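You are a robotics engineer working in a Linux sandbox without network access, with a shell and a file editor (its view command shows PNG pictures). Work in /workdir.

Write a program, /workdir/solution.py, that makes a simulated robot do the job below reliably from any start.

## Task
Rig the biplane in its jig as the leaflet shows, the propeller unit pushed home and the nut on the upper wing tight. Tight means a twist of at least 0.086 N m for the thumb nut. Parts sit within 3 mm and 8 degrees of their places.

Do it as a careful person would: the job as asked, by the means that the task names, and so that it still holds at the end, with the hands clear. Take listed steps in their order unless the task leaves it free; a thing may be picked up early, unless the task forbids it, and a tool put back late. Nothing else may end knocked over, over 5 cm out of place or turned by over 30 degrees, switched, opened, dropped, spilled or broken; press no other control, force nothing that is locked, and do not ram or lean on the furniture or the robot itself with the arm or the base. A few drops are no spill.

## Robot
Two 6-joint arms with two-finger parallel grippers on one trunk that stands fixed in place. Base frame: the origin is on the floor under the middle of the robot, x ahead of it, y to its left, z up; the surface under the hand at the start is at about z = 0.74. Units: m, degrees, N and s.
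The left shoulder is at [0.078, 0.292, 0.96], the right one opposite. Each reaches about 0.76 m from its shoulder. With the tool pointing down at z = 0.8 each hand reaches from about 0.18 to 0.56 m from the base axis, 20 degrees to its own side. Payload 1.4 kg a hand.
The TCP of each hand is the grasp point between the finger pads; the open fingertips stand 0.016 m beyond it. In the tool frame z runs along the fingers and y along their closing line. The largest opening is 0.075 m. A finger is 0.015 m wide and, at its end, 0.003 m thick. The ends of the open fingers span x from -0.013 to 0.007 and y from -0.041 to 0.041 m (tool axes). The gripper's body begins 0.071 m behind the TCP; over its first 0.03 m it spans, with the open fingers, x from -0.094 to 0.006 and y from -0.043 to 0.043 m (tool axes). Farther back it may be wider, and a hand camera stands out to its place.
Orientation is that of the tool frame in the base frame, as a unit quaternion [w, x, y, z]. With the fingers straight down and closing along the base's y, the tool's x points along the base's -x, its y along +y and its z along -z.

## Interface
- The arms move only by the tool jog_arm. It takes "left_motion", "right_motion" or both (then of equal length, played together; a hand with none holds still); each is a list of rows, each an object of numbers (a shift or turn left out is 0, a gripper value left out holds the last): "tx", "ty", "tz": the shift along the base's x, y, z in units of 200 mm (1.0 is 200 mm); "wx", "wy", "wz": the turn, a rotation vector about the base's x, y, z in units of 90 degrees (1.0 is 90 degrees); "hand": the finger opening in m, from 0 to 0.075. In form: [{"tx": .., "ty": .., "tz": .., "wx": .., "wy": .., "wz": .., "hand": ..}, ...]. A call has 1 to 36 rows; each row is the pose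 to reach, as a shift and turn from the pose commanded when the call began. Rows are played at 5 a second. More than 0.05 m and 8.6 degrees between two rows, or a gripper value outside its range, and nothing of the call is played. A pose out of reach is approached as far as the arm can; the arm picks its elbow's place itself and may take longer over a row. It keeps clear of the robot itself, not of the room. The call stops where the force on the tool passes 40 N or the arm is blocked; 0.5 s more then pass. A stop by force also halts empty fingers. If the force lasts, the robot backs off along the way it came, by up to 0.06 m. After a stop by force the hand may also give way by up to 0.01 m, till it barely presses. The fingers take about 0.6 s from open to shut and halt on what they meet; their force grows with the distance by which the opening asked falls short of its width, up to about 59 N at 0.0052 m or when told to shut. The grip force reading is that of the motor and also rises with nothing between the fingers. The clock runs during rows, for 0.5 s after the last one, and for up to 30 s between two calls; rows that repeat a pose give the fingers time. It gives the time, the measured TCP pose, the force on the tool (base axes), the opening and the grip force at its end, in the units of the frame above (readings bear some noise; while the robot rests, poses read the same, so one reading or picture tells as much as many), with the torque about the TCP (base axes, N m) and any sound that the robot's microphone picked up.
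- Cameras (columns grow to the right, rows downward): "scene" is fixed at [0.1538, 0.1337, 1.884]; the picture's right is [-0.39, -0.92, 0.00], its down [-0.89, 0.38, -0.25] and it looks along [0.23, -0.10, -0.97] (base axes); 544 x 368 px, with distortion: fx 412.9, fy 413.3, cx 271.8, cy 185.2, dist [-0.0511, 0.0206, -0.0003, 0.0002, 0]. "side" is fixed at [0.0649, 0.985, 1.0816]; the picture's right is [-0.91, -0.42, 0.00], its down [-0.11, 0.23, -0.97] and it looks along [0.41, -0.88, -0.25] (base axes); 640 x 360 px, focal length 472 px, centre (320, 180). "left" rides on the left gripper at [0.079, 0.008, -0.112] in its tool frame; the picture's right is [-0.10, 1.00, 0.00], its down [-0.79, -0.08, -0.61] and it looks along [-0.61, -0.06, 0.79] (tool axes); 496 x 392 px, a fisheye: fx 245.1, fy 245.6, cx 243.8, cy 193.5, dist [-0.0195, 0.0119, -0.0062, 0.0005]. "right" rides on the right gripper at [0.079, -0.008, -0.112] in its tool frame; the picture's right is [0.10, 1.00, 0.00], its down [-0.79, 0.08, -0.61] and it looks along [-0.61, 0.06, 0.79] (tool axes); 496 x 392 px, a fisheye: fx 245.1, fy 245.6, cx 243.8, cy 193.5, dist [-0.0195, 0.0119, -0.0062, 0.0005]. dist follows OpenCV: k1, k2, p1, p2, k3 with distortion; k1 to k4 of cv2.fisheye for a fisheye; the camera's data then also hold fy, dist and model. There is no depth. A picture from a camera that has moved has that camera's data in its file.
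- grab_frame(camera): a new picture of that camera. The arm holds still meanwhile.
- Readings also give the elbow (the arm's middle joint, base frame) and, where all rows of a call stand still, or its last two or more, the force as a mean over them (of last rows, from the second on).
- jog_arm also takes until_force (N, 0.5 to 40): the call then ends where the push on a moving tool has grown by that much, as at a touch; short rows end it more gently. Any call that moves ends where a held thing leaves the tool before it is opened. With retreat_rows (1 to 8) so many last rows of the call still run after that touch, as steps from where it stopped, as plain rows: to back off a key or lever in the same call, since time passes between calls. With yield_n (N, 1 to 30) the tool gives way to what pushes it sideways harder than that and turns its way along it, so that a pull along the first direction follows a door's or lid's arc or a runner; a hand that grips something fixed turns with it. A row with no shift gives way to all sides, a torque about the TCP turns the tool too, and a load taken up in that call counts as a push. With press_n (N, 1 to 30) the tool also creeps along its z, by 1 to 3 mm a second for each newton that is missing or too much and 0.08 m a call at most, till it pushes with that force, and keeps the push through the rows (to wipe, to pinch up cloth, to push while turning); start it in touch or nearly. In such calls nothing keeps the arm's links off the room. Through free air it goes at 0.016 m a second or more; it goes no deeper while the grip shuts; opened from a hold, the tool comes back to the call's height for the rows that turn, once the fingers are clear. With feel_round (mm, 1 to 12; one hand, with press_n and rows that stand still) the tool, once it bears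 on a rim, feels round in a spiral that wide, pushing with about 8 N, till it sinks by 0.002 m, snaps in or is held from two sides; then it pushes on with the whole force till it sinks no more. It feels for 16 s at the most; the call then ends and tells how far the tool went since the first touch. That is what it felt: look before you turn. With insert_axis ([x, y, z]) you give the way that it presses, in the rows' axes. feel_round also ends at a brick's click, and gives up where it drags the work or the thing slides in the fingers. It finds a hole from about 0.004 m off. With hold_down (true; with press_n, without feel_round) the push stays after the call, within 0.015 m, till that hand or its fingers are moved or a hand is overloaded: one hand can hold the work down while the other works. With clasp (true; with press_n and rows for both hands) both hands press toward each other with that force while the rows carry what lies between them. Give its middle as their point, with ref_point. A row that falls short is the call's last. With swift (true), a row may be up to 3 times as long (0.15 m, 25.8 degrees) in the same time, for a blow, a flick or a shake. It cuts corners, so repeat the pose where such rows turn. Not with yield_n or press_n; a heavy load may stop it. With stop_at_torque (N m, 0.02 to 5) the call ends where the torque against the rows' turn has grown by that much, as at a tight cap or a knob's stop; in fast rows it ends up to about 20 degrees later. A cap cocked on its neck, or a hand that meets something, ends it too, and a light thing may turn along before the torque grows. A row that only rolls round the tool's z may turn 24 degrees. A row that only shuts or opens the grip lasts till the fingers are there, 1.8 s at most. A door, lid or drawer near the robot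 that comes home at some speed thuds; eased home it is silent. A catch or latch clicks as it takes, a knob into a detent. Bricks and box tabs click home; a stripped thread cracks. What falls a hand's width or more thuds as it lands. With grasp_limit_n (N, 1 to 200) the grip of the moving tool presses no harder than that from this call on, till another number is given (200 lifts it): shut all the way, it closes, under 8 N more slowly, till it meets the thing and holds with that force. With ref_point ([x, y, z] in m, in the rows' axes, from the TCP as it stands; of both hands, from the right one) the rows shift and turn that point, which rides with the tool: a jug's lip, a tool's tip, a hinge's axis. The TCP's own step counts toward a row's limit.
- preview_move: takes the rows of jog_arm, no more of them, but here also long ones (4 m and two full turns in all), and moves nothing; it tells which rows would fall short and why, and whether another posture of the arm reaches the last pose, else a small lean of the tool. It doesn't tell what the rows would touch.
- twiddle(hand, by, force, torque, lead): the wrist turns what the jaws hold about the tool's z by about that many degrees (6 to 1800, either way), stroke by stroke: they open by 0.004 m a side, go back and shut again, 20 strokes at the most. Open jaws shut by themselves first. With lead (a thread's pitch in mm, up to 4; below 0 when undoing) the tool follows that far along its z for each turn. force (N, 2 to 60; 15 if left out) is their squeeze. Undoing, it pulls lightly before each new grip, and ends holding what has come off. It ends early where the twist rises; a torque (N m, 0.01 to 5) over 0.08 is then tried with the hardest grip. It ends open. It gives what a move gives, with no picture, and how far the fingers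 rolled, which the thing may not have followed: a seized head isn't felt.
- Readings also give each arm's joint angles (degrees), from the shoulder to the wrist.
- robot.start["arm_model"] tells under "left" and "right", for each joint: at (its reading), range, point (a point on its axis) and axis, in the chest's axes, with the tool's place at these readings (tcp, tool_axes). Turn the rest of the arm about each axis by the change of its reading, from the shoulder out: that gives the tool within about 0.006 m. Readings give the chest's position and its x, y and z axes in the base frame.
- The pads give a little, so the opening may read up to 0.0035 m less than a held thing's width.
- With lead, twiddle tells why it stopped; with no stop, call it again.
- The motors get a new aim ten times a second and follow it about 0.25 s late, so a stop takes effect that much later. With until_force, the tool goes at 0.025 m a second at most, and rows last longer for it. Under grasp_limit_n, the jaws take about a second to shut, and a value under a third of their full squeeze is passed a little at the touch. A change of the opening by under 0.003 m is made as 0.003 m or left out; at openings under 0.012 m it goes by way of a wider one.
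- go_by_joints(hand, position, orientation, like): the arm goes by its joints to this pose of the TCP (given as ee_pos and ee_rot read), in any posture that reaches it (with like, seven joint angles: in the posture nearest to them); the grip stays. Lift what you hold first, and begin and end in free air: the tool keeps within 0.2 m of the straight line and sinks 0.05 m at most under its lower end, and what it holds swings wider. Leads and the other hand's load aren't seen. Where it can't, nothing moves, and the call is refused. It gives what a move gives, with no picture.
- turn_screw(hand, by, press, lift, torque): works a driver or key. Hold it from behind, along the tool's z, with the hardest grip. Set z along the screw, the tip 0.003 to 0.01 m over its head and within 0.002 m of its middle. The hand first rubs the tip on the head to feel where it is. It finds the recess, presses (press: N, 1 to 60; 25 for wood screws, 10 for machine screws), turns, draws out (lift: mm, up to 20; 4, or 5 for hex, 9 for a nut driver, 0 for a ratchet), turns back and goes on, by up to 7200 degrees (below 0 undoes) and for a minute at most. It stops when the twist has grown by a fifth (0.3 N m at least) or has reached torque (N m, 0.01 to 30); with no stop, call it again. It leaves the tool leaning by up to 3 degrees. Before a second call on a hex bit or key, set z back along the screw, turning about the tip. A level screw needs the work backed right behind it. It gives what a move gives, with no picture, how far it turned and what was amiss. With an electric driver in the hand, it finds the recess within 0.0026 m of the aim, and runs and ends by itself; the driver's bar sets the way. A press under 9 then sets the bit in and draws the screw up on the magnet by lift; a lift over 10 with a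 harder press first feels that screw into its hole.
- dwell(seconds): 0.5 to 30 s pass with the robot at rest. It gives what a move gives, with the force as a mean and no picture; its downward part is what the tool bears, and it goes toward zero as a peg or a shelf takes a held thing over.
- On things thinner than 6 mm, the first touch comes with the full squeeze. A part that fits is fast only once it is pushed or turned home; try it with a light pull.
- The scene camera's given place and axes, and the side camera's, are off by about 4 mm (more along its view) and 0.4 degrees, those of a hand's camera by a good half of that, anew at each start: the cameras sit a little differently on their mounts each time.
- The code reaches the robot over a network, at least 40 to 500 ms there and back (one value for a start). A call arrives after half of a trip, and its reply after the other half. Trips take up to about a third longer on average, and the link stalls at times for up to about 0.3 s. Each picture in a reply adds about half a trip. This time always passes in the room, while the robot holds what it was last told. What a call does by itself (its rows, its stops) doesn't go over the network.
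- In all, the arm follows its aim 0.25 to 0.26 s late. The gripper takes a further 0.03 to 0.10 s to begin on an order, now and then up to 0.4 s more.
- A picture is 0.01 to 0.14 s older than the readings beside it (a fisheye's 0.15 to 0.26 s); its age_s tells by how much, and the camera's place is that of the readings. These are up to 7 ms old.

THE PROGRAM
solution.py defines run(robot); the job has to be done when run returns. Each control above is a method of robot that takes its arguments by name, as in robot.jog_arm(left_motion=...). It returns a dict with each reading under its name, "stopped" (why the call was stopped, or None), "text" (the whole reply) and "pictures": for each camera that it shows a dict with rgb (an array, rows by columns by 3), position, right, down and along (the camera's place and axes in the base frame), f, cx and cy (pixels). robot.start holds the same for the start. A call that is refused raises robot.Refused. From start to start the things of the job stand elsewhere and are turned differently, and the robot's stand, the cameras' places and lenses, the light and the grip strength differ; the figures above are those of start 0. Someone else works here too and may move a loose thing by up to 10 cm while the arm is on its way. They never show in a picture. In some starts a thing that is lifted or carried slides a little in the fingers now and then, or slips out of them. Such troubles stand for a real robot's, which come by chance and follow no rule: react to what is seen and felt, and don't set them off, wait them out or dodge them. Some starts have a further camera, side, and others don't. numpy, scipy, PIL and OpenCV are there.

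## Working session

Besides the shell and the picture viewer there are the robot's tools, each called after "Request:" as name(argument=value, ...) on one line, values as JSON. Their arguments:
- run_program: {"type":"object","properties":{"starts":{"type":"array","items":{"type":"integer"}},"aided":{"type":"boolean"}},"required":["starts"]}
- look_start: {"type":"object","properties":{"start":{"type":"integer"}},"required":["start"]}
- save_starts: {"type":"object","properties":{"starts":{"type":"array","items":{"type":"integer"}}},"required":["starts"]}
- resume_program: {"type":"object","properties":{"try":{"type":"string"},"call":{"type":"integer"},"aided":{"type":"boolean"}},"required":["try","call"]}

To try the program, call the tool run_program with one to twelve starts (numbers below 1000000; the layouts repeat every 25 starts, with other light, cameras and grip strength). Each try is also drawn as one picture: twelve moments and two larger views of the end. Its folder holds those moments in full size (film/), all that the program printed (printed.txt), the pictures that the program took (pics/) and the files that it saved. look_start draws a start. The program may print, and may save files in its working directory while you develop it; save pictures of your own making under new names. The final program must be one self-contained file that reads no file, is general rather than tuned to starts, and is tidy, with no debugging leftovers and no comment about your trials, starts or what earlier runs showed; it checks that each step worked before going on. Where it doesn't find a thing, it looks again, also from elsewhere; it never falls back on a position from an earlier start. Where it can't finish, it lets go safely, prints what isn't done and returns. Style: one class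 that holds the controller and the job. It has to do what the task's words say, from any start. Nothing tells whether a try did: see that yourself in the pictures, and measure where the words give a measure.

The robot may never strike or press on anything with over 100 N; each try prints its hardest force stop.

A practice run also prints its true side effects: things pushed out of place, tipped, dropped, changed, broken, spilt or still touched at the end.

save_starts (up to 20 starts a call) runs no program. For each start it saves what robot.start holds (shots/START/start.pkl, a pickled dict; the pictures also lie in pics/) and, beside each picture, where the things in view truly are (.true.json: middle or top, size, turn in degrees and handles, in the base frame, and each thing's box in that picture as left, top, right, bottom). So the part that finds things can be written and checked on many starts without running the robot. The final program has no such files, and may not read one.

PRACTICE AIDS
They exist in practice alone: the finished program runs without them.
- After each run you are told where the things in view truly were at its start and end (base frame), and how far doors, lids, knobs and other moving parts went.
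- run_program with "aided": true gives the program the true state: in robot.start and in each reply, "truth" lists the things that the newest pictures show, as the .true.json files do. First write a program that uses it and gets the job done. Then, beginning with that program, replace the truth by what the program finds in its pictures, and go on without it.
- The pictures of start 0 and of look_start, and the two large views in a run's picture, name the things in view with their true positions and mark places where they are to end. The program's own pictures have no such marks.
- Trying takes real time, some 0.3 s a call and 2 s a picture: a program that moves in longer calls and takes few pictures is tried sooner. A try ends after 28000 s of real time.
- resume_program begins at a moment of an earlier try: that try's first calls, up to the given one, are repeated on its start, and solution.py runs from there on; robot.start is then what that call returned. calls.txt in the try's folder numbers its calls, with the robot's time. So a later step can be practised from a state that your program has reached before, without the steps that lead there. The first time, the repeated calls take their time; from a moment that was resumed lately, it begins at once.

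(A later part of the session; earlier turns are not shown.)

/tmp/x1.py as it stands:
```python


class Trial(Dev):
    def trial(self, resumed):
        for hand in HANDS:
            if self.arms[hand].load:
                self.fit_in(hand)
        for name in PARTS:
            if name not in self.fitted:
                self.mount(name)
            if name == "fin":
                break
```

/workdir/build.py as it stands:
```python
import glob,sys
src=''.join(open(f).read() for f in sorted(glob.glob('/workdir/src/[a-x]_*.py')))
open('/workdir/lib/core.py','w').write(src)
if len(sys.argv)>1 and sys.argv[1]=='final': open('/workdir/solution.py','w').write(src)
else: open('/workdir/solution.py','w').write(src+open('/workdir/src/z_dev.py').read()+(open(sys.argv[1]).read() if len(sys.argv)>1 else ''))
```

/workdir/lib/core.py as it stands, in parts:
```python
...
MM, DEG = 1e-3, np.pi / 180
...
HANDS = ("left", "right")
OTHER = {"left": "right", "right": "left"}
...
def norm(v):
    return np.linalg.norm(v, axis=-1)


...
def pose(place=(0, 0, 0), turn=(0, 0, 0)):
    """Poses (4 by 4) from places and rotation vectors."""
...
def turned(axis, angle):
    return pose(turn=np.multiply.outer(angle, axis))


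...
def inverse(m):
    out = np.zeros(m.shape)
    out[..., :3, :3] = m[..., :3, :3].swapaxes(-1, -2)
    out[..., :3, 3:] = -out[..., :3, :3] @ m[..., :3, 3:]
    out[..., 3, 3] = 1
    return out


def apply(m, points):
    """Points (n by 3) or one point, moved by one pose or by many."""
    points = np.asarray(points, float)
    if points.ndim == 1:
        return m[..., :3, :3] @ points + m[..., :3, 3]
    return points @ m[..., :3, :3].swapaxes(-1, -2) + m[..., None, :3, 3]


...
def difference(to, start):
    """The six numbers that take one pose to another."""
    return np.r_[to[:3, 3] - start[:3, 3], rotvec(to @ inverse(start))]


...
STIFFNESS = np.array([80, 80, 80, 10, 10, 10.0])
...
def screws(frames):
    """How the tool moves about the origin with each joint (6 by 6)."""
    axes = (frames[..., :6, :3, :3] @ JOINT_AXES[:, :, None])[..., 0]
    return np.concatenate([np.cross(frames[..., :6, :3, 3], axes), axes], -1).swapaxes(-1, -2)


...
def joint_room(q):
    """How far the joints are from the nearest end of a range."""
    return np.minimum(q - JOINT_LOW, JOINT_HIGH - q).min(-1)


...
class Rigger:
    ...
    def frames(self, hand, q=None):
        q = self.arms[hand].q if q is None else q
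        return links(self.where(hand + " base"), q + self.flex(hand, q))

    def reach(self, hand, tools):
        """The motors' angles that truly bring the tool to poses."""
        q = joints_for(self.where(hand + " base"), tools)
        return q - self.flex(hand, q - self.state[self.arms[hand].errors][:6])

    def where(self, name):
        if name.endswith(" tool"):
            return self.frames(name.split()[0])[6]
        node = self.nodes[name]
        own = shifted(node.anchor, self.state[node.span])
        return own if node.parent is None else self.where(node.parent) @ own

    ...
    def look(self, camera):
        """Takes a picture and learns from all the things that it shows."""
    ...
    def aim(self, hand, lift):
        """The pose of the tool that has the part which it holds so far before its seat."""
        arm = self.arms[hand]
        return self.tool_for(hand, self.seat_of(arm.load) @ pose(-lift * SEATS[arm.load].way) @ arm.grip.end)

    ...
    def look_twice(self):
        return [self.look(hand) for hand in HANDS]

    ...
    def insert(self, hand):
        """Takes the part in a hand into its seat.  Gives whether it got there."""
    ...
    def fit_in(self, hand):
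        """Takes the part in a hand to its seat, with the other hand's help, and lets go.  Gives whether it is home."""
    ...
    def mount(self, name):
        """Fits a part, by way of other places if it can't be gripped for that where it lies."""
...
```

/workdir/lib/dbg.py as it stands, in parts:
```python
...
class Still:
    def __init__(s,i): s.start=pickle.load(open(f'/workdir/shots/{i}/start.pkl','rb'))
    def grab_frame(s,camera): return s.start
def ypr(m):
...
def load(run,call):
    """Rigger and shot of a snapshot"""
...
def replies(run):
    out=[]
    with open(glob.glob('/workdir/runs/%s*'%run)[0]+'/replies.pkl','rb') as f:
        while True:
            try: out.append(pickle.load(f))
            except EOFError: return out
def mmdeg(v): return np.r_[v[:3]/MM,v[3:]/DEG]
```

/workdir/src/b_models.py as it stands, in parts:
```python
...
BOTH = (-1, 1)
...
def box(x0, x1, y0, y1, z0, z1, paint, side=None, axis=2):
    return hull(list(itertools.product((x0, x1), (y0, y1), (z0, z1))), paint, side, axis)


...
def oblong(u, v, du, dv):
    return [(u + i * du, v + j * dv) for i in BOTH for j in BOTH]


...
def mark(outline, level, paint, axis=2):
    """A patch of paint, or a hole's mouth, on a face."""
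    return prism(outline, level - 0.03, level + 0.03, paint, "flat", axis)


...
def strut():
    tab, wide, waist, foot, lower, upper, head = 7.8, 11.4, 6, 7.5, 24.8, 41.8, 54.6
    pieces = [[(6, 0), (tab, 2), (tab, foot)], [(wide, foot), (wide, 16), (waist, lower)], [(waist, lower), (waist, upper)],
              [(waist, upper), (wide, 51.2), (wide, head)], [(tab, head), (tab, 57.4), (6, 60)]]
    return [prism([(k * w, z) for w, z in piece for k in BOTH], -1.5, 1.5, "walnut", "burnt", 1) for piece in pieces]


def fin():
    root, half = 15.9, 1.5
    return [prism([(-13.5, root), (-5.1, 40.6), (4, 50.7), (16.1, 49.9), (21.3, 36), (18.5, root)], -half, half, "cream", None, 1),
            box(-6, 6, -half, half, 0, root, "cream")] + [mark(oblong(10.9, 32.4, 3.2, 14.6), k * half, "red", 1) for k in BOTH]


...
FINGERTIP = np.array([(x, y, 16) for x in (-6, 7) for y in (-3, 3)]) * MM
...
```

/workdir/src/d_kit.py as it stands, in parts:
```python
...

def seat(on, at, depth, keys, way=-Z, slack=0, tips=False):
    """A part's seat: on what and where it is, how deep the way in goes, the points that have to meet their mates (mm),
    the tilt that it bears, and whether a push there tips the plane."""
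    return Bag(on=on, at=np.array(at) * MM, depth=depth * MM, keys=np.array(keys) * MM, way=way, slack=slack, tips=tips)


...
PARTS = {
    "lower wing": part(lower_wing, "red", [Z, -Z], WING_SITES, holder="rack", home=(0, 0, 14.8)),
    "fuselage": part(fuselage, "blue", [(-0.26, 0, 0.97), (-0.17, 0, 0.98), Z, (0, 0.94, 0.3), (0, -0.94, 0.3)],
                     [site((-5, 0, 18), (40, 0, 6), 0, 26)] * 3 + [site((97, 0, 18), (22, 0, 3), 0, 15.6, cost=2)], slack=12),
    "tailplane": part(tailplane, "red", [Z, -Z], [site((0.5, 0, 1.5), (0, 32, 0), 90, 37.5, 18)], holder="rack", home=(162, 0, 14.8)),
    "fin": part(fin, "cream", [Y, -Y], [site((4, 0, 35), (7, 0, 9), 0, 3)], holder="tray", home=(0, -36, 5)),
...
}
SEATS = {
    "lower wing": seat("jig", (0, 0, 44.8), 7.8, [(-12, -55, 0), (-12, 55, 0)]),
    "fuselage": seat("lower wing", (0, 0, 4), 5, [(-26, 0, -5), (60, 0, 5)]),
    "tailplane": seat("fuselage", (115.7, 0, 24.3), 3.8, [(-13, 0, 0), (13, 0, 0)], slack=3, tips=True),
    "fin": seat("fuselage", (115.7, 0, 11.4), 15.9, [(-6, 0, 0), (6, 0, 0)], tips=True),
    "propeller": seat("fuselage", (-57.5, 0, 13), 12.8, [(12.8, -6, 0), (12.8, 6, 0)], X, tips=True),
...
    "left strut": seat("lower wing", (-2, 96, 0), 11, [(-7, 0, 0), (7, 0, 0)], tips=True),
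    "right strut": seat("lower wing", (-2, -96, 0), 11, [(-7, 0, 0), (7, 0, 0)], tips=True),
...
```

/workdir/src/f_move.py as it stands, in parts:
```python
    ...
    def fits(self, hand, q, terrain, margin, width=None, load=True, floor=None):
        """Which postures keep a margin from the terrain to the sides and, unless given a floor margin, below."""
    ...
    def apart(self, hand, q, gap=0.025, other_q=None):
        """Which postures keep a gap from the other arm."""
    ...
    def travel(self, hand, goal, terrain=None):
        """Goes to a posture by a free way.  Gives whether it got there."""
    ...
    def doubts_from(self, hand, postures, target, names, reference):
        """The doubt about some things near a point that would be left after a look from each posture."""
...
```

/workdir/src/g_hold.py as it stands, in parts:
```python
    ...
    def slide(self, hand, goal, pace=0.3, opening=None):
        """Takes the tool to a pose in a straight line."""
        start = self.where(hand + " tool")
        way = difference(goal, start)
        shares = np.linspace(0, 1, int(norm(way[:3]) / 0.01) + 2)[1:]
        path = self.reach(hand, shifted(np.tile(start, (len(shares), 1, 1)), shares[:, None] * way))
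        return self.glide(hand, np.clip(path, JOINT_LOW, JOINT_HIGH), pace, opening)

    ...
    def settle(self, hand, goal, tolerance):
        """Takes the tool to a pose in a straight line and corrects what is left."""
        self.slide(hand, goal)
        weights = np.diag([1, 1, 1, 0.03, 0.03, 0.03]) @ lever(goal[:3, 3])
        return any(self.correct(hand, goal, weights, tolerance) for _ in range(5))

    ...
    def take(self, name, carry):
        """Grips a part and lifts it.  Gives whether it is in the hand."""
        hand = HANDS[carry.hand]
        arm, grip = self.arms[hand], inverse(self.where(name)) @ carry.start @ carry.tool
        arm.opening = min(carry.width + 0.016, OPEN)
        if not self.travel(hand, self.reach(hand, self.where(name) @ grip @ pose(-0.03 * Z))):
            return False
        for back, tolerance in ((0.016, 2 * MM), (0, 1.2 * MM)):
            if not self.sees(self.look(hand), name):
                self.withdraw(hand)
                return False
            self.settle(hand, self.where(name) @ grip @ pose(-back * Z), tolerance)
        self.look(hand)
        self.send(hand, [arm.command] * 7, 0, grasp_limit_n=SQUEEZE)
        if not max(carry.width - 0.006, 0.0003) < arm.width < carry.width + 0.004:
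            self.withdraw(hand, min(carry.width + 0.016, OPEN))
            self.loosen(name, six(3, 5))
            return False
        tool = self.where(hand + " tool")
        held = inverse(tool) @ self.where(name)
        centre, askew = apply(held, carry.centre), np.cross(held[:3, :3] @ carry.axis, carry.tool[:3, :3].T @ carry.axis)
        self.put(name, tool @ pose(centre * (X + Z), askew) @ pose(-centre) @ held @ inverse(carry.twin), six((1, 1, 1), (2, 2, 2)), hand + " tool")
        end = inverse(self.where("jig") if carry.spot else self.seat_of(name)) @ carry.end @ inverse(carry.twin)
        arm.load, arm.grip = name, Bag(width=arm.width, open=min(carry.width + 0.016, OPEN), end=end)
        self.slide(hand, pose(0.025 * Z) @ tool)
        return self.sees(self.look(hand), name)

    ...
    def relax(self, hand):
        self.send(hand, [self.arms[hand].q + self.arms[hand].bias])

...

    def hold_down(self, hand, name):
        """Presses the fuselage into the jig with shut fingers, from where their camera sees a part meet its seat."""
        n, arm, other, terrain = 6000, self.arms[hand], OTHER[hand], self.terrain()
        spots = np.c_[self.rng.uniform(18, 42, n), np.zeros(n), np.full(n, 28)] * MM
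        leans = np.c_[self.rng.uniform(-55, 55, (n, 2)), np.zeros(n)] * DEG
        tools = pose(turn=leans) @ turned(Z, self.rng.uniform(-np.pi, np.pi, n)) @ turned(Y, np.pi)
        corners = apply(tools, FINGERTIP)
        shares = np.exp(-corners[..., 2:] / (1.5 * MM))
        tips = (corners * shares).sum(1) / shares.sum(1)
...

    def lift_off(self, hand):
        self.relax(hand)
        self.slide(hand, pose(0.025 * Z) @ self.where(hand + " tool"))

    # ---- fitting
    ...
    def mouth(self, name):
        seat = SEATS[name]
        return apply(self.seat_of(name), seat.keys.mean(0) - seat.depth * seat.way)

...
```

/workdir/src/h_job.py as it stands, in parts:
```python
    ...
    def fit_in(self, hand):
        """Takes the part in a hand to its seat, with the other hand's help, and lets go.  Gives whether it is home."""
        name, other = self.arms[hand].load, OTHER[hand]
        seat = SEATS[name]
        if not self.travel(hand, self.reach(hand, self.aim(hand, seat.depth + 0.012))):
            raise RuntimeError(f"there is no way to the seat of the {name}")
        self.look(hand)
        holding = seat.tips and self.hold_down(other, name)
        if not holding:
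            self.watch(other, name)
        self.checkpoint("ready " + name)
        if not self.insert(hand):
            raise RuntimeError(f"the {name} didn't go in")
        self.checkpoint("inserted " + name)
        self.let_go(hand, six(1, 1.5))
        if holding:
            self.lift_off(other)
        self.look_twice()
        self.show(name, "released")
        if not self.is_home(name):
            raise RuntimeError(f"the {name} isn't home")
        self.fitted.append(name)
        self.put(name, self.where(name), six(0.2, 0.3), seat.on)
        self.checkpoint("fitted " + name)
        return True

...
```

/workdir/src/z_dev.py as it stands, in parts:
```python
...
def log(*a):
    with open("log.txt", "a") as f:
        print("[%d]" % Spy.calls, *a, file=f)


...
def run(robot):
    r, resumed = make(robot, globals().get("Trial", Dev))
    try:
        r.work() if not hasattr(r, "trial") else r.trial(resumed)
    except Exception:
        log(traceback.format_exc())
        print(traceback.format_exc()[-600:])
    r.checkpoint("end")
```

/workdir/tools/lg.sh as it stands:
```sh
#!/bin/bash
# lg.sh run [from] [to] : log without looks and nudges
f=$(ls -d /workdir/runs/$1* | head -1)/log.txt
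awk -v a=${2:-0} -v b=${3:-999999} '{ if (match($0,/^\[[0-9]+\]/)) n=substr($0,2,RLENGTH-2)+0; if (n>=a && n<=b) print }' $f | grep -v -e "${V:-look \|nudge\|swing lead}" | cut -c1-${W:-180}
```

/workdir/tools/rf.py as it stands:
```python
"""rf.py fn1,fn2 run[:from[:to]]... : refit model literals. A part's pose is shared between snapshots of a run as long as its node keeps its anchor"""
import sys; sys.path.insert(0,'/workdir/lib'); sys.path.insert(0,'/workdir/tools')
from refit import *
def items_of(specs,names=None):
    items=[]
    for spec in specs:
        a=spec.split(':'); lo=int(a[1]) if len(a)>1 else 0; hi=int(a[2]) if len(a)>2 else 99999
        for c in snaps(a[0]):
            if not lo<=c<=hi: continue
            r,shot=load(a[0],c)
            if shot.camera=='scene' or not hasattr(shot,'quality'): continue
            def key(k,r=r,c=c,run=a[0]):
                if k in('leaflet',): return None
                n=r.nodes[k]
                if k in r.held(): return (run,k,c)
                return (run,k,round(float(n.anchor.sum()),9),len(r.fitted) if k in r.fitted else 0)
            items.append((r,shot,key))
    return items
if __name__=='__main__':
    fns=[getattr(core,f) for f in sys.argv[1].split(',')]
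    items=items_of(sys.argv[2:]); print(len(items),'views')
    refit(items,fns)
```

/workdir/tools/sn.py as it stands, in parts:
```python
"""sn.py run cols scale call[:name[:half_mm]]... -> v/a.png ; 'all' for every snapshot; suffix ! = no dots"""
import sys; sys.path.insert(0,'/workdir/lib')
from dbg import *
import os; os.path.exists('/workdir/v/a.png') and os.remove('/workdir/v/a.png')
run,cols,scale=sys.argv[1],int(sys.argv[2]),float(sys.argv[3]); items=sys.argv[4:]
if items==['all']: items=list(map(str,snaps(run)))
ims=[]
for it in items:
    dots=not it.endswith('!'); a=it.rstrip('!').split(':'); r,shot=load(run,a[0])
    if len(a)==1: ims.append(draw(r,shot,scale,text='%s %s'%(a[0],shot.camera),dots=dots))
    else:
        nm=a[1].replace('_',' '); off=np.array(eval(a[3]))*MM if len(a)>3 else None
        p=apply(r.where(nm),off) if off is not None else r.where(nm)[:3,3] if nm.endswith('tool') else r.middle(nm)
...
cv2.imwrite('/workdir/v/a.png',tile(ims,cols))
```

View /workdir/v/c.png

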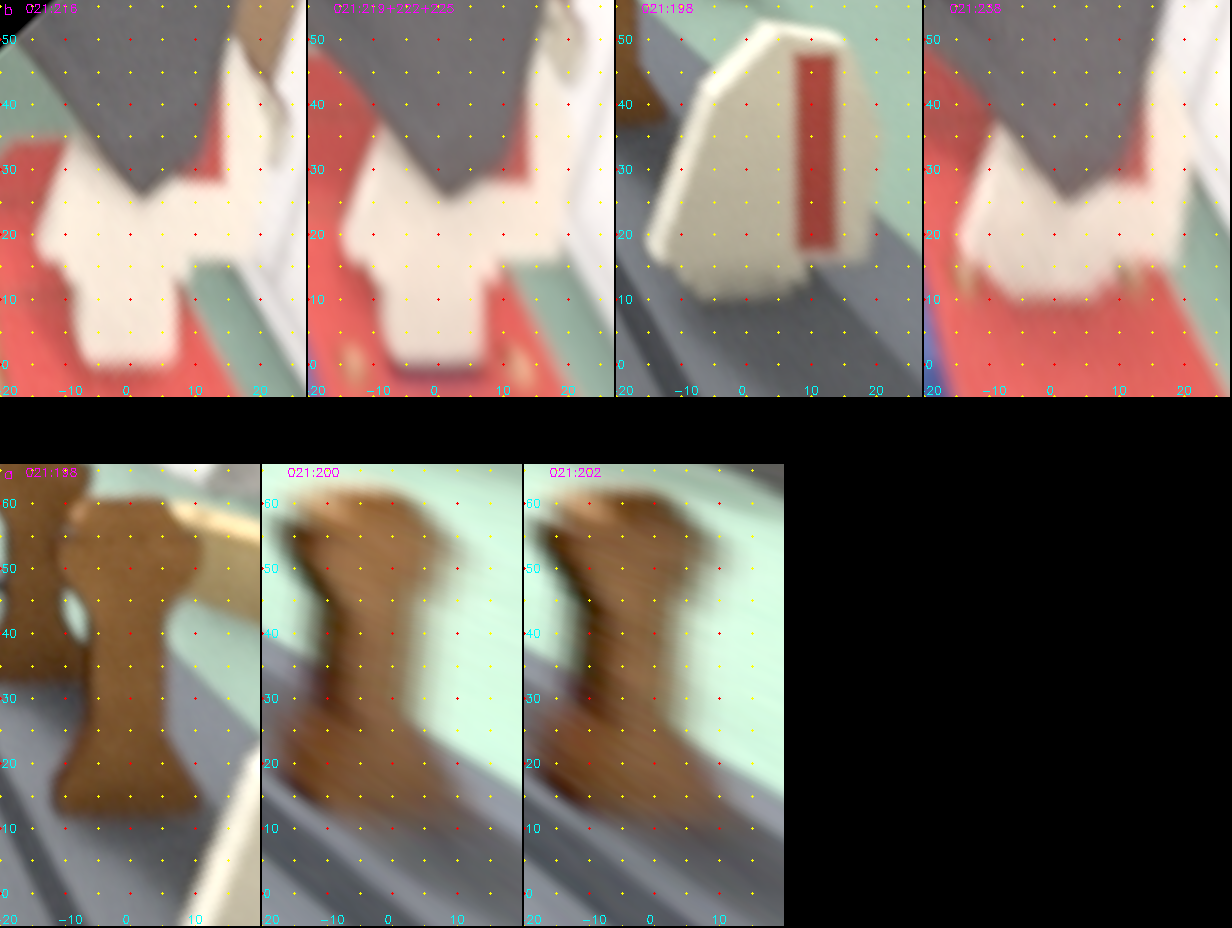

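```bash
cd /workdir && python3 - <<'E'
p='/workdir/src/b_models.py'
s=open(p).read()
s=s.replace("7.8, 11.4, 6, 7.5, 24.8, 41.8, 54.6","7.8, 11.2, 6, 12, 24.8, 41.8, 54.8")
s=s.replace('''    root, half = 15.9, 1.5
''','''    foot, root, half = 12, 15.9, 1.5
''').replace('''box(-6, 6, -half, half, 0, root, "cream")] + [mark(oblong(10.9, 32.4, 3.2, 14.6), k * half, "red", 1) for k in BOTH]''',
'''box(-6.3, 6.3, -half, half, 0, foot, "cream"), box(-8.7, 8.7, -half, half, foot, root, "cream")] + [
        mark(oblong(10.9, 32.4, 3.2, 14.6), k * half, "red", 1) for k in BOTH]''')
open(p,'w').write(s)
p='/workdir/src/d_kit.py'
s=open(p).read()
s=s.replace('(115.7, 0, 11.4), 15.9','(115.7, 0, 15.3), 12').replace('(-2, 96, 0), 11,','(-2, 96, -1), 12,').replace('(-2, -96, 0), 11,','(-2, -96, -1), 12,')
open(p,'w').write(s)
E
python3 build.py /tmp/x1.py; python3 tools/rf.py fin,strut,tailplane 021:0:239 020:140:170 010 2>&1 | tail -22
cat > /tmp/h.py <<'E'
import sys; sys.path.insert(0,'/workdir/lib')
from dbg import *
self,shot=load(sys.argv[1],sys.argv[2]); hand=sys.argv[3]
n, arm, other, terrain = 20000, self.arms[hand], OTHER[hand], self.terrain()
spots = np.c_[self.rng.uniform(18, 42, n), np.zeros(n), np.full(n, 28)] * MM
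leans = np.c_[self.rng.uniform(-70, 70, (n, 2)), np.zeros(n)] * DEG
tools = pose(turn=leans) @ turned(Z, self.rng.uniform(-np.pi, np.pi, n)) @ turned(Y, np.pi)
corners = apply(tools, FINGERTIP)
shares = np.exp(-corners[..., 2:] / (1.5 * MM))
tips = (corners * shares).sum(1) / shares.sum(1)
tools[:, :3, 3] = spots - np.c_[tips[:, :2], corners[..., 2].min(1)]
places = self.where("fuselage") @ tools
q, above, high = (self.reach(hand, pose(lift * Z) @ places) for lift in (0, 0.004, 0.022))
k = np.flatnonzero((np.minimum(joint_room(q), joint_room(high)) > 7 * DEG) & (norm(leans) < 70 * DEG)); print('reach',len(k))
t=time.time()
k = k[self.fits(hand, above[k], terrain, 4 * MM, 0, floor=2 * MM)]; print('fits',len(k),time.time()-t)
arm.opening=0; k0=k
for gap in (.018,.01,.005):
  k=k0
  for postures, other_q in ((q, None), (high, None), (q, self.reach(other, self.aim(other, 0)))):
    k = k[self.apart(hand, postures[k], gap, other_q)]; print('apart',gap,len(k),time.time()-t)
  print(np.c_[leans[k][:8]/DEG,spots[k][:8,0]/MM,q[k][:8]/DEG].round(0))
m=inverse(self.where('fuselage'))@self.where(other+' tool'); print(m.round(2)); print(self.arms[other].q/DEG)
E
python3 /tmp/h.py 021 214 left
```

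```text
Traceback (most recent call last):
  File "/workdir/tools/rf.py", line 21, in <module>
    items=items_of(sys.argv[2:]); print(len(items),'views')
  File "/workdir/tools/rf.py", line 10, in items_of
    r,shot=load(a[0],c)
           ~~~~^^^^^^^^
  File "/workdir/lib/dbg.py", line 33, in load
    mem,shot=pickle.load(open(f'{run}/snaps/{int(call):04d}.pkl','rb')); vars(r).update(mem); r.covariance=r.covariance.astype(float); shot.image=shot.image.astype(np.float32)
                         ~~~~^^^^^^^^^^^^^^^^^^^^^^^^^^^^^^^^^^^^^^^^^
FileNotFoundError: [Errno 2] No such file or directory: '/workdir/runs/010_start0/snaps/0008.pkl'
reach 3522
fits 1042 0.12726521492004395
apart 0.018 21 0.18617010116577148
apart 0.018 4 0.19241952896118164
apart 0.018 3 0.19661760330200195
[[-56. -30.   0.  37. -25.  48.  23. -43. -31. -94.]
 [-64. -28.   0.  37. -23.  52.  20. -50. -39. -88.]
 [-57. -35.   0.  36. -26.  48.  25. -51. -29. -86.]]
apart 0.01 47 0.2542283535003662
apart 0.01 14 0.2624027729034424
apart 0.01 12 0.26715564727783203
[[-51. -39.   0.  32. -28.  44.  28. -49. -21. -79.]
 [-57. -11.   0.  29. -22.  51.   7. -13. -45. -87.]
 [-39. -37.   0.  40. -30.  40.  24. -31. -12. -94.]
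 [-57. -22.   0.  34. -23.  48.  16. -30. -38. -84.]
 [-56. -30.   0.  37. -25.  48.  23. -43. -31. -94.]
 [-50. -42.   0.  33. -28.  45.  30. -53. -19. -79.]
 [-58. -12.   0.  34. -22.  51.   7. -15. -45. -90.]
 [-41. -53.   0.  42. -32.  45.  33. -60.  -4. -92.]]
apart 0.005 67 0.3211669921875
apart 0.005 29 0.33033108711242676
apart 0.005 21 0.336292028427124
[[-51. -39.   0.  32. -28.  44.  28. -49. -21. -79.]
 [-57. -11.   0.  29. -22.  51.   7. -13. -45. -87.]
 [-39. -37.   0.  40. -30.  40.  24. -31. -12. -94.]
 [-57. -22.   0.  34. -23.  48.  16. -30. -38. -84.]
 [-56. -30.   0.  37. -25.  48.  23. -43. -31. -94.]
 [-68.   9.   0.  28. -24.  46.   9.  -4. -62. 105.]
 [-50. -42.   0.  33. -28.  45.  30. -53. -19. -79.]
 [-58. -12.   0.  34. -22.  51.   7. -15. -45. -90.]]
[[-0.82 -0.02  0.57  0.11]
 [-0.01  1.    0.02  0.  ]
 [-0.57  0.01 -0.82  0.09]
 [ 0.    0.    0.    1.  ]]
[ 29.01  64.4  -57.2   55.3  -14.67  25.41]
```

```bash
cd /workdir && python3 - <<'E'
p='/workdir/src/d_kit.py'
s=open(p).read()
s=s.replace('''def seat(on, at, depth, keys, way=-Z, slack=0, tips=False):
    """A part's seat: on what and where it is, how deep the way in goes, the points that have to meet their mates (mm),
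    the tilt that it bears, and whether a push there tips the plane."""
    return Bag(on=on, at=np.array(at) * MM, depth=depth * MM, keys=np.array(keys) * MM, way=way, slack=slack, tips=tips)''','''def seat(on, at, depth, keys, way=-Z, slack=0, seesaw=None):
    """A part's seat: on what and where it is, how deep the way in goes, the points that have to meet their mates (mm), the
    tilt that it bears and, if a push there tips the plane, the pivot and two corners of the patch that then rises."""
    return Bag(on=on, at=np.array(at) * MM, depth=depth * MM, keys=np.array(keys) * MM, way=way, slack=slack,
               seesaw=seesaw and np.array(seesaw) * MM)''')
s=s.replace("slack=3, tips=True)","slack=3, seesaw=TAIL_SEESAW)").replace("[(-6, 0, 0), (6, 0, 0)], tips=True)","[(-6, 0, 0), (6, 0, 0)], seesaw=TAIL_SEESAW)").replace("X, tips=True)","X)")
s=s.replace('96, -1), 12, [(-7, 0, 0), (7, 0, 0)], tips=True),\n    "right','96, -1), 12, [(-7, 0, 0), (7, 0, 0)], seesaw=[(0, 60, 0), (-16, -130, 4), (16, -25, 4)]),\n    "right')
s=s.replace('[(-7, 0, 0), (7, 0, 0)], tips=True)','[(-7, 0, 0), (7, 0, 0)], seesaw=[(0, -60, 0), (-16, 25, 4), (16, 70, 4)])')
s=s.replace('SEATS = {','TAIL_SEESAW = [(80, 0, 10), (-48, -3, 28), (38, 3, 28)]\nSEATS = {')
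open(p,'w').write(s)

p='/workdir/src/g_hold.py'
s=open(p).read()
a=s.index('    def hold_down('); b=s.index('    def lift_off(')
s=s[:a]+'''    def guard(self, hand, name):
        """Holds shut fingers just over the plane, so that it can't tip when a part is pushed in, with their camera on the seat."""
        n, seat, other, terrain = 40000, SEATS[name], OTHER[hand], self.terrain()
        pivot, *corners = seat.seesaw
        spots, leans = self.rng.uniform(*corners, (n, 3)), np.c_[self.rng.uniform(-75, 75, (n, 2)), np.zeros(n)] * DEG
        tools = pose(turn=leans) @ turned(Z, self.rng.uniform(-np.pi, np.pi, n)) @ turned(Y, np.pi)
        tips = apply(tools, FINGERTIP)
        tools[:, :3, 3] = spots - tips[np.arange(n), tips[..., 2].argmin(1)] + 1.3 * MM * Z
        places = self.where(seat.on) @ tools
        q, above, high = (self.reach(hand, pose(lift * Z) @ places) for lift in (0, 0.003, 0.025))
        k = np.flatnonzero((np.minimum(joint_room(q), joint_room(high)) > 5 * DEG) & (norm(leans) < 78 * DEG))
        k = k[self.fits(hand, above[k], terrain, 5 * MM, 0, floor=2 * MM)]
        self.arms[hand].opening = 0
        for postures, other_q in ((q, None), (high, None), (q, self.reach(other, self.aim(other, 0)))):
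            k = k[self.apart(hand, postures[k], 0.018, other_q)]
        ratios = norm(seat.at - pivot) / norm(spots[k] - pivot)
        twists = screws(self.frames(hand, q[k]))
        levers = twists[:, 2] + np.cross(twists[:, 3:].swapaxes(1, 2), apply(self.where(seat.on), spots[k])[:, None])[..., 2]
        gives = ratios * (1.3 * MM + 4 * ratios * (levers**2 / STIFFNESS).sum(1))
        firm = np.argsort(gives * self.rng.uniform(1, 2.5, len(k)))[:40]
        costs = self.doubts_from(hand, q[k[firm]], self.mouth(name), [name], seat.on) + 0.12 * gives[firm]
        log("guard", len(k), np.sort(costs)[:3] / MM, gives[firm][np.argsort(costs)][:3] / MM)
        best = next((i for i in k[firm][np.argsort(costs)][:4] if self.travel(hand, high[i])), None)
        if best is None:
            return False
        for lift in (0.008, 0):
            self.look(hand)
            self.settle(hand, pose(lift * Z) @ self.where(seat.on) @ tools[best], 1.2 * MM + lift)
        log("guarding at", spots[best] / MM, "lean", leans[best] / DEG, mmdeg(difference(self.where(hand + " tool"), self.where(seat.on) @ tools[best])))
        return True

'''+s[b:]
s=s.replace('''    def lift_off(self, hand):
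        self.relax(hand)
        self.slide(hand, pose(0.025 * Z) @ self.where(hand + " tool"))
''','''    def lift(self, hand):
        self.slide(hand, pose(0.025 * Z) @ self.where(hand + " tool"))
''')
s=s.replace("        self.slide(hand, pose(0.025 * Z) @ tool)\n","        self.lift(hand)\n")
open(p,'w').write(s)
p='/workdir/src/h_job.py'
s=open(p).read()
s=s.replace("holding = seat.tips and self.hold_down(other, name)","holding = seat.seesaw is not None and self.guard(other, name)").replace("self.lift_off(other)","self.lift(other)")
open(p,'w').write(s)
E
python3 build.py /tmp/x1.py; python3 tools/rf.py fin,strut,tailplane 021:0:239 020:140:170 012 2>&1 | tail -22; grep -n SEATS -A12 src/d_kit.py | head -16
```

```text
77 views
rms 0.37 inl 0.62
def fin():
    foot, root, half = 12, 15.9>14.8, 1.5>1.7
    return [prism([(-13.5, root), (-5.1?, 40.6?), (4?, 50.7>50.2), (16.1?, 49.9>48.7), (21.3?, 36?), (18.5?, root)], -half, half, "cream", None, 1),
            box(-6.3>6.9, 6.3>6.9, -half, half, 0, foot, "cream"), box(-8.7>9.7, 8.7>9.2, -half, half, foot, root, "cream")] + [
        mark(oblong(10.9?, 32.4?, 3.2, 14.6?), k * half, "red", 1) for k in BOTH]

def strut():
    tab, wide, waist, foot, lower, upper, head = 7.8>8.2, 11.2, 6, 12>11.5, 24.8, 41.8?, 54.8>55.0
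    pieces = [[(6?, 0), (tab, 2?), (tab, foot)], [(wide, foot), (wide, 16?), (waist, lower)], [(waist, lower), (waist, upper)],
              [(waist, upper), (wide, 51.2?), (wide, head)], [(tab, head), (tab, 57.4?), (6?, 60>59.8)]]
    return [prism([(k * w, z) for w, z in piece for k in BOTH], -1.5?, 1.5?, "walnut", "burnt", 1) for piece in pieces]

def tailplane():
    top = 3
    return [prism(mirrored([(-19, 16.3?), (-12.2, 46>45.8), (-2.2>2.4, 54), (11.8, 54), (19>18.7, 46)]), 0, top, "red"),
            mark(oblong(0, 0, 6.4?, 1.6), top, "hole")] + [mark(oblong(k * 13?, 0, 1.6?, 1.6), top, "hole") for k in BOTH]

42:SEATS = {
43-    "lower wing": seat("jig", (0, 0, 44.8), 7.8, [(-12, -55, 0), (-12, 55, 0)]),
44-    "fuselage": seat("lower wing", (0, 0, 4), 5, [(-26, 0, -5), (60, 0, 5)]),
45-    "tailplane": seat("fuselage", (115.7, 0, 24.3), 3.8, [(-13, 0, 0), (13, 0, 0)], slack=3, seesaw=TAIL_SEESAW),
46-    "fin": seat("fuselage", (115.7, 0, 15.3), 12, [(-6, 0, 0), (6, 0, 0)], seesaw=TAIL_SEESAW),
47-    "propeller": seat("fuselage", (-57.5, 0, 13), 12.8, [(12.8, -6, 0), (12.8, 6, 0)], X),
48-    "pylon": seat("fuselage", (-3.6, 0, 28), 35.5, [(-9, 0, 0), (9, 0, 0)]),
49-    "left strut": seat("lower wing", (-2, 96, -1), 12, [(-7, 0, 0), (7, 0, 0)], seesaw=[(0, 60, 0), (-16, -130, 4), (16, -25, 4)]),
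50-    "right strut": seat("lower wing", (-2, -96, -1), 12, [(-7, 0, 0), (7, 0, 0)], seesaw=[(0, -60, 0), (-16, 25, 4), (16, 70, 4)]),
51-    "upper wing": seat("fuselage", (-3.6, 0, 50), 13.5, [(-9, 0, 0), (9, 0, 0), (0, -60, 0), (0, 60, 0)]),
52-    "nut": seat("fuselage", (-12.4, 0, 54), 9.5, [(0, 0, 0)]),
53-}
54-TABLE, OPEN, SQUEEZE = 0.74, 0.075, 30
```

```bash
cd /workdir && sed -i 's/box(-6.3, 6.3, -half, half, 0, foot, "cream"), box(-8.7, 8.7,/box(-6.6, 6.6, -half, half, 0, foot, "cream"), box(-9, 9,/; s/foot, root, half = 12, 15.9, 1.5/foot, root, half = 12, 15.6, 1.5/' src/b_models.py && cat > /tmp/x1.py <<'E'


class Trial(Dev):
    def insert(self, hand):
        if self.arms[hand].load == "propeller":
            self.look_twice()
            raise RuntimeError("stop")
        return super().insert(hand)

    def trial(self, resumed):
        for hand in HANDS:
            if self.arms[hand].load:
                self.fit_in(hand)
        for name in PARTS:
            if name not in self.fitted:
                self.mount(name)
E
echo "021_start9 212" > resume.txt; python3 build.py /tmp/x1.py; sed -i 's/print(traceback.format_exc()\[-600:\])/print(traceback.format_exc()[-100:])/' src/z_dev.py;  python3 build.py /tmp/x1.py
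```

```text
(no output)
```

Request:
resume_program(try="021_start9", call=212)

```text
start 9: the program ran to its end; ended at 591 s after 84 calls; force stops 0; side effects: biplane fin is still touched; biplane lower is still touched; picture: runs/022_start9/film.png
truly, at the start (base frame, m): lower wing middle [0.395, 0.27, 0.76], turned -90.0 degrees; upper wing middle [0.477, 0.27, 0.757], turned -90.0 degrees; tailplane middle [0.557, 0.27, 0.756], turned -90.0 degrees; fuselage middle [0.547, 0.071, 0.775], turned -98.0 degrees; wing strut middle [0.537, -0.364, 0.775], turned -90.0 degrees; wing strut middle [0.537, -0.4, 0.775], turned -90.0 degrees; wing pylon middle [0.615, -0.305, 0.751], turned -146.0 degrees; tail fin middle [0.542, -0.436, 0.77], turned -90.0 degrees; propeller unit middle [0.411, -0.4, 0.771], turned -90.0 degrees; thumb nut middle [0.56, -0.174, 0.746], turned 9.0 degrees; mailing box lid flap middle [0.3, -0.581, 0.741], turned to 0.0 degrees (shut 90.0, open 0.0); mailing box left lid wing middle [0.191, -0.671, 0.741], turned to 0.0 degrees (shut 90.0, open 0.0); mailing box lid middle [0.3, -0.673, 0.741], turned to 0.0 degrees (shut 90.0, open 0.0); mailing box right lid wing middle [0.409, -0.671, 0.741], turned to 0.0 degrees (shut 90.0, open 0.0); mailing box left back ear middle [0.181, -0.771, 0.741], turned to 0.0 degrees (shut 90.0, open 0.0); mailing box back wall middle [0.3, -0.77, 0.741], turned to -0.0 degrees (shut 90.0, open 0.0)
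truly, at the end (base frame, m): lower wing middle [0.465, -0.035, 0.791], turned -90.0 degrees; upper wing middle [0.477, 0.27, 0.757], turned -90.0 degrees; tailplane middle [0.601, -0.06, 0.756], turned 178.0 degrees; fuselage middle [0.505, -0.032, 0.807], turned 80.0 degrees; wing strut middle [0.537, -0.364, 0.775], turned -90.0 degrees; wing strut middle [0.537, -0.4, 0.775], turned -90.0 degrees; wing pylon middle [0.615, -0.305, 0.751], turned -146.0 degrees; tail fin middle [0.497, -0.084, 0.766], turned -95.0 degrees; propeller unit middle [0.411, -0.4, 0.771], turned -90.0 degrees; thumb nut middle [0.56, -0.174, 0.746], turned 9.0 degrees; biplane leaflet middle [0.722, -0.015, 0.885], turned -90.0 degrees
truly, parts that move: mailing box lid flap turns from 90 (shut) to 0 (open) degrees: 0 at the start, 0 to 0 on the way, 0 at the end; mailing box left lid wing turns from 90 (shut) to 0 (open) degrees: 0 at the start, 0 to 0 on the way, 0 at the end; mailing box lid turns from 90 (shut) to 0 (open) degrees: 0 at the start, 0 to 0 on the way, 0 at the end; mailing box right lid wing turns from 90 (shut) to 0 (open) degrees: 0 at the start, 0 to 0 on the way, 0 at the end; mailing box left back ear turns from 90 (shut) to 0 (open) degrees: 0 at the start, 0 to 0 on the way, 0 at the end; mailing box back wall turns from 90 (shut) to 0 (open) degrees: -0 at the start, -0 to -0 on the way, -0 at the end; mailing box right back ear turns from 90 (shut) to 0 (open) degrees: 0 at the start, 0 to 0 on the way, 0 at the end
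05, in fit_in
    raise RuntimeError(f"the {name} didn't go in")
RuntimeError: the fin didn't go in
```

```bash
cd /workdir && V='look \|nudge\|File\|\^\^\|   self\.' tools/lg.sh 022 | head -100
```

```text
[214] guard 287 [1.43 1.43 1.49] [2.84 2.77 2.22]
[218] settle left True [ 0.69 -1.4   0.56 -0.28 -0.21 -0.15] in 1
[220] settle left True [ 0.64 -0.23  0.24 -0.07 -0.07 -0.06] in 1
[220] guarding at [-44.7    2.22  28.  ] lean [-33.83 -56.26   0.  ] [-0.64  0.23 -0.24  0.07  0.07  0.06]
[220] MARK ready fin clock 445.2
[222]     miss 5.18 gaps [-0.72  4.29 34.45 -0.72  4.56 34.68] rot [ 0.94 -1.08  1.3 ] doubt 1.41
[225]     miss 1.68 gaps [ 2.96  2.66 22.58  2.96  2.64 22.85] rot [ 0.66 -1.32 -0.09] doubt 1.41
[228]     miss 1.66 gaps [ 2.48  2.21 19.32  2.48  2.19 19.49] rot [ 0.44 -0.82 -0.12] doubt 1.42
[231] refit tailplane 0.16 -> 0.85 [-3.17  0.11 -4.79 -0.13 -1.57  0.11]
[231] refit fuselage 0.08 -> 0.40 [-3.07 -1.35 -3.13 -3.28  1.04 -0.09]
[231] refit pylon 0.15 -> 0.49 [-1.32 -0.84  0.09  0.3  -0.21  1.19]
[231] refit nut 0.04 -> 0.60 [-6.51  2.12 -4.41 14.27 14.84 -3.43]
[231]     miss 1.74 gaps [ 2.41  1.76 19.34  2.41  1.75 19.57] rot [ 3.5  -1.1  -0.04] doubt 3.57
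[233] refit fuselage 0.16 -> 0.51 [2.44 0.86 9.04 3.67 3.45 0.24]
[234] refit fuselage 0.08 -> 0.55 [-4.42 -2.   -2.96 -0.73  1.17 -0.13]
[234] refit pylon 0.19 -> 0.52 [-2.49 -1.45  0.18  0.4   0.58  0.5 ]
[234]     miss 1.94 gaps [ 0.24 -1.19  9.51  0.17 -1.39 10.79] rot [-3.97 -6.1  -1.17] doubt 1.61
[236] refit fuselage 0.15 -> 0.52 [4.71 1.9  6.87 1.47 1.38 0.52]
[237] refit tailplane 0.01 -> 0.80 [4.6  0.77 3.73 1.03 2.38 0.1 ]
[237] refit nut 0.14 -> 0.68 [ 5.95 -2.02  1.86  1.05 -1.94 -0.31]
[237]     miss 3.13 gaps [ 2.18 -1.73  8.71  2.1  -2.01 10.04] rot [ 0.39 -6.35 -1.29] doubt 1.45
[240]     miss 3.23 gaps [ 2.51 -1.47  8.22  2.45 -1.61  9.39] rot [ 2.45 -5.64 -0.54] doubt 1.41
[242] refit fuselage 0.24 -> 0.52 [-0.06 -0.03  1.73  0.08  1.61  0.24]
[243]     miss 3.29 gaps [ 2.52 -1.4   8.83  2.42 -1.57 10.35] rot [ 2.82 -7.31 -0.62] doubt 1.40
[244] STOP jog_arm clock: 483.4 | left_ee_pos: [0.4005, -0.0461, 0.8672] | left_ee_rot: [0.558, 0.633, 0.486, 0.227] | left_wrist_force: [0.1, 0.3, 0.7] | left_torque: [0.06, 0.03,
[247] refit fuselage 0.10 -> 0.52 [ 1.56  0.59  0.8  -2.67  0.51  0.09]
[247] refit pylon 0.22 -> 0.67 [ 3.54  3.15 -2.58  3.75 -5.17 -2.48]
[247] refit nut 0.22 -> 0.57 [ 1.16  2.5  -1.15  1.    0.41 -1.35]
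[247]     miss 5.49 gaps [ 4.97 -0.54  6.69  4.85 -0.69  8.39] rot [ 6.33 -8.16 -0.29] doubt 1.56
[248] STOP jog_arm clock: 490.9 | left_ee_pos: [0.4035, -0.0465, 0.876] | left_ee_rot: [0.573, 0.617, 0.486, 0.232] | left_wrist_force: [0.4, -0.2, 0.6] | left_torque: [0.02, 0.04,
[250] refit fuselage 0.15 -> 0.54 [-0.51  1.65  5.86  3.    4.04 -1.27]
[251] refit fuselage 0.34 -> 0.52 [ 1.32  0.    0.76 -0.25  0.89 -0.15]
[251] refit nut 0.33 -> 0.66 [-0.35 -1.99  1.24 -1.11 -0.13 -0.88]
[251]     miss 5.78 gaps [ 5.28 -1.06  8.53  4.91 -1.2  11.5 ] rot [  2.59 -14.31  -0.36] doubt 1.50
[252] STOP jog_arm clock: 499.7 | left_ee_pos: [0.4051, -0.0478, 0.8832] | left_ee_rot: [0.586, 0.606, 0.485, 0.234] | left_wrist_force: [-0.2, 0.0, 0.6] | left_torque: [0.0, 0.04,
[254] refit fuselage 0.18 -> 0.58 [ 0.12 -0.22  3.3   0.97  2.57  0.29]
[255]     miss 8.90 gaps [ 8.58 -1.71  7.78  8.14 -2.03 10.98] rot [  6.36 -15.53  -0.64] doubt 1.40
[256] STOP jog_arm clock: 508.0 | left_ee_pos: [0.4076, -0.0485, 0.892] | left_ee_rot: [0.6, 0.592, 0.482, 0.237] | left_wrist_force: [-1.0, 0.5, -0.4] | left_torque: [0.0, 0.03, 0
[258] refit fuselage 0.11 -> 0.57 [  2.29   2.71 -11.07  -0.    -7.31  -2.11]
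[259] refit fuselage 0.12 -> 0.49 [-1.11  1.79  6.66 -0.01 12.04 -4.64]
[259]     miss 5.89 gaps [-2.7  -3.32  5.99 -3.23 -2.26  9.36] rot [  4.93 -16.09   5.84] doubt 1.49
[262]     miss 75.53 gaps [-67.28 -52.71 -77.13 -67.33 -53.02 -78.15] rot [-0.97  4.89 -1.41] doubt 1.46
[265]     miss 77.83 gaps [-70.15 -50.36 -75.1  -70.19 -50.56 -76.06] rot [-0.83  4.56 -0.93] doubt 1.44
[268]     miss 77.92 gaps [-70.11 -50.67 -75.21 -70.15 -50.82 -76.14] rot [-0.93  4.41 -0.68] doubt 1.43
[271]     miss 77.47 gaps [-69.63 -50.77 -75.58 -69.66 -50.9  -76.49] rot [-1.    4.36 -0.59] doubt 1.43
[274]     miss 78.26 gaps [-70.66 -49.95 -74.9  -70.69 -50.07 -75.83] rot [-0.93  4.43 -0.55] doubt 1.43
[277] refit lower wing 0.23 -> 0.52 [-0.19 -0.8  -1.66 -0.29  0.16  0.15]
[277]     miss 77.22 gaps [-69.27 -50.69 -75.78 -69.3  -50.83 -76.64] rot [-0.95  4.11 -0.6 ] doubt 1.48
[280]     miss 77.68 gaps [-69.49 -50.29 -75.21 -69.52 -50.41 -76.01] rot [-0.84  3.81 -0.57] doubt 1.44
[283]     miss 78.04 gaps [-69.9  -50.36 -75.35 -69.94 -50.5  -76.24] rot [-1.01  4.28 -0.64] doubt 1.44
[286]     miss 77.82 gaps [-69.78 -50.11 -75.19 -69.81 -50.23 -76.01] rot [-0.73  3.92 -0.55] doubt 1.44
[289]     miss 77.81 gaps [-69.78 -50.15 -75.25 -69.81 -50.27 -76.07] rot [-0.73  3.93 -0.57] doubt 1.44
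[292] refit lower wing 0.15 -> 0.39 [-1.9  -0.82 -1.76  0.07  0.86 -0.85]
[292] refit nut 0.07 -> 0.60 [-3.47 -1.49 -3.57 -1.38 -1.07 -0.47]
[292]     miss 78.32 gaps [-69.59 -50.88 -76.49 -69.62 -50.89 -77.31] rot [-1.56  3.93  0.  ] doubt 1.53
[295] refit lower wing 0.12 -> 0.43 [ 1.77  0.97  2.34 -0.61 -1.5   1.91]
[295] refit nut 0.02 -> 0.65 [ 7.12  0.46  4.43 -1.3  -0.83  2.11]
[295]     miss 77.17 gaps [-69.48 -49.77 -74.78 -69.52 -50.07 -75.68] rot [ 0.19  4.3  -1.46] doubt 1.52
[296] Traceback (most recent call last):
    r.work() if not hasattr(r, "trial") else r.trial(resumed)
    raise RuntimeError(f"the {name} didn't go in")
RuntimeError: the fin didn't go in

[296] MARK end clock 591.2
```

```bash
cd /workdir && V='nudge' tools/lg.sh 022 212 231 | grep look;  python3 tools/sn.py 022 4 0.75 '214:fin:40' '221:fin:40' '227:fin:40' '230:fin:40' '217:fin:40' '222:fin:40' '228:fin:40' '231:fin:40' 2>&1 | tail -1;
```

```text
[214] look right q 0.67 jig 63/0.76 tai 53/0.65 fus 34/0.67 pyl 16/0.76 nut 31/0.37
[217] look left q 0.62 jig 99/0.62 LW 81/0.51 tai 20/0.66 fus 207/0.61 pyl 10/0.68 fin 3/0.31
[219] look left q 0.62 jig 108/0.64 LW 66/0.50 tai 20/0.66 fus 199/0.61 pyl 10/0.76 fin 3/0.25
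[221] look left q 0.61 jig 111/0.65 LW 57/0.52 tai 20/0.63 fus 201/0.55 pyl 9/0.73 fin 4/0.19
[222] look right q 0.70 jig 65/0.78 tai 53/0.69 fus 38/0.69 pyl 16/0.72 nut 31/0.40
[224] look left q 0.61 jig 111/0.64 LW 57/0.51 tai 20/0.69 fus 202/0.57 pyl 9/0.78
[225] look right q 0.67 jig 65/0.69 tai 51/0.75 fus 40/0.70 pyl 16/0.68 nut 31/0.35
[227] look left q 0.61 jig 110/0.65 LW 57/0.50 tai 19/0.67 fus 202/0.57 pyl 9/0.77
[228] look right q 0.68 jig 60/0.73 tai 52/0.77 fus 43/0.65 pyl 16/0.70 nut 30/0.39 fin 4/0.49
[230] look left q 0.61 jig 109/0.64 LW 57/0.49 tai 20/0.67 fus 202/0.57 pyl 9/0.78 fin 3/0.30
[231] look right q 0.13 jig 60/0.12 LW 5/0.01 tai 47/0.85 fus 64/0.40 pyl 14/0.49 nut 20/0.60 fin 6/0.28
```

View /workdir/v/a.png

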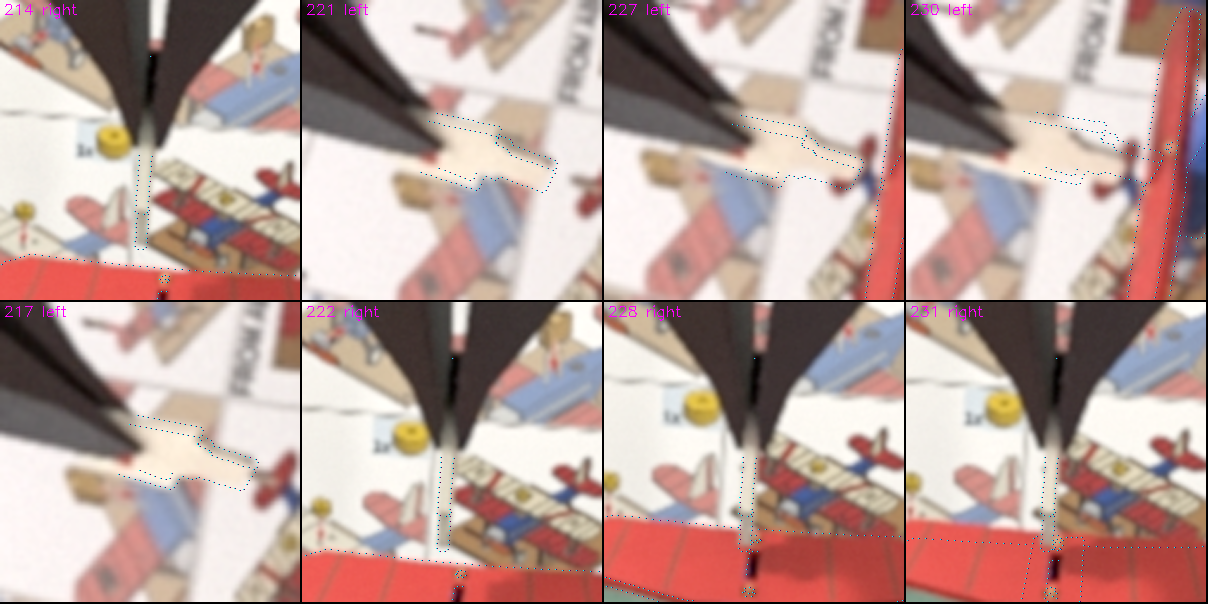

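```bash
cd /workdir && cat > /tmp/r.py <<'E'
import sys; sys.path.insert(0,'/workdir/lib')
from dbg import *
for c,k,kw,rep in replies(sys.argv[1]):
    if int(sys.argv[2])<=c<=int(sys.argv[3]) and k!='grab_frame':
        print(c,[a for a in kw if 'motion' in a],'L',np.array(rep['left_joint angles'])[[0,1,3,4,5,6]],'R',np.array(rep['right_joint angles'])[[0,1,3,4,5,6]],rep['left_wrist_force'],rep['right_wrist_force'],rep['stopped'])
        if 'reach' in rep['text'] or rep['stopped']: print(rep['text'][-300:])
E
python3 /tmp/r.py 022 218 245; ls runs/022_start9/film
```

```text
218 ['left_motion'] L [ 58.9  34.2 132.6 -53.8 116.5 -65.3] R [ 29.   64.8  31.5  55.8 104.7  25.4] [-0.3, -0.1, 0.8] [0.0, -0.4, 1.1] None
220 ['left_motion'] L [ 58.9  36.2 132.4 -55.9 116.5 -65.3] R [ 29.   64.8  31.5  55.8 104.7  25.4] [-0.8, 0.4, -0.2] [-0.2, 0.7, 0.5] None
223 ['right_motion'] L [ 58.9  36.2 132.4 -55.9 116.5 -65.3] R [ 28.9  66.3  31.5  54.6 105.7  26.3] [-0.1, 0.1, 1.3] [-1.2, -1.0, 0.7] None
226 ['right_motion'] L [ 58.9  36.2 132.4 -55.9 116.5 -65.3] R [ 28.9  68.1  28.3  56.2 105.7  26.3] [-0.9, 0.7, 0.8] [-0.8, 0.1, 0.9] None
229 ['right_motion'] L [ 58.9  36.2 132.4 -55.9 116.5 -65.3] R [ 28.9  69.   27.6  57.2 105.7  26.3] [0.1, 0.0, -0.1] [-5.0, -2.1, -0.9] None
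232 ['right_motion'] L [ 58.9  36.2 132.3 -58.  116.7 -65.4] R [ 30.1  72.2  24.1  59.7 110.1  25.9] [0.2, 1.2, 0.5] [-5.4, -2.6, 8.5] None
235 ['right_motion'] L [ 58.9  36.2 132.3 -59.3 117.  -65.7] R [ 27.9  73.   21.8  60.6 104.2  26.3] [-0.5, 1.3, 0.8] [5.7, 3.2, 12.8] None
238 ['right_motion'] L [ 58.9  36.1 132.2 -59.6 117.1 -65.8] R [ 27.2  73.1  21.9  60.5 101.7  26.3] [-0.1, 0.2, 2.2] [4.9, 1.7, 11.6] None
241 ['right_motion'] L [ 58.9  36.1 132.1 -59.9 117.2 -65.9] R [ 27.2  71.3  25.1  58.4 101.6  26.2] [0.2, 0.5, 1.5] [6.9, 2.6, 12.1] None
244 ['right_motion'] L [ 58.8  36.  132.  -60.2 117.4 -66.2] R [ 27.   73.8  22.2  60.1 101.2  26.4] [0.1, 0.3, 0.7] [6.9, 3.6, 0.9] stopped in row 21 (right hand): the arm was blocked; the commanded pose is now the measured one
, -0.176, 1.033]
right joints allow a turn about the tool's z of: [90.0, -10.0]
chest position: [-0.0001, -0.0, 0.96]
chest axes: [[1.0, 0.0, 0.0001], [0.0, 1.0, 0.0], [-0.0001, 0.0, 1.0]]
stops so far: 1
stopped in row 21 (right hand): the arm was blocked; the commanded pose is now the measured one
245 [] L [ 58.8  36.  132.  -60.2 117.4 -66.2] R [ 26.9  73.1  22.4  58.1 101.1  26.5] [0.5, 0.4, 0.7] [1.1, 0.6, 2.4] None
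00_325s.png
01_344s.png
02_362s.png
03_387s.png
04_409s.png
05_438s.png
06_465s.png
07_491s.png
08_517s.png
09_548s.png
10_579s.png
11_591s.png
```

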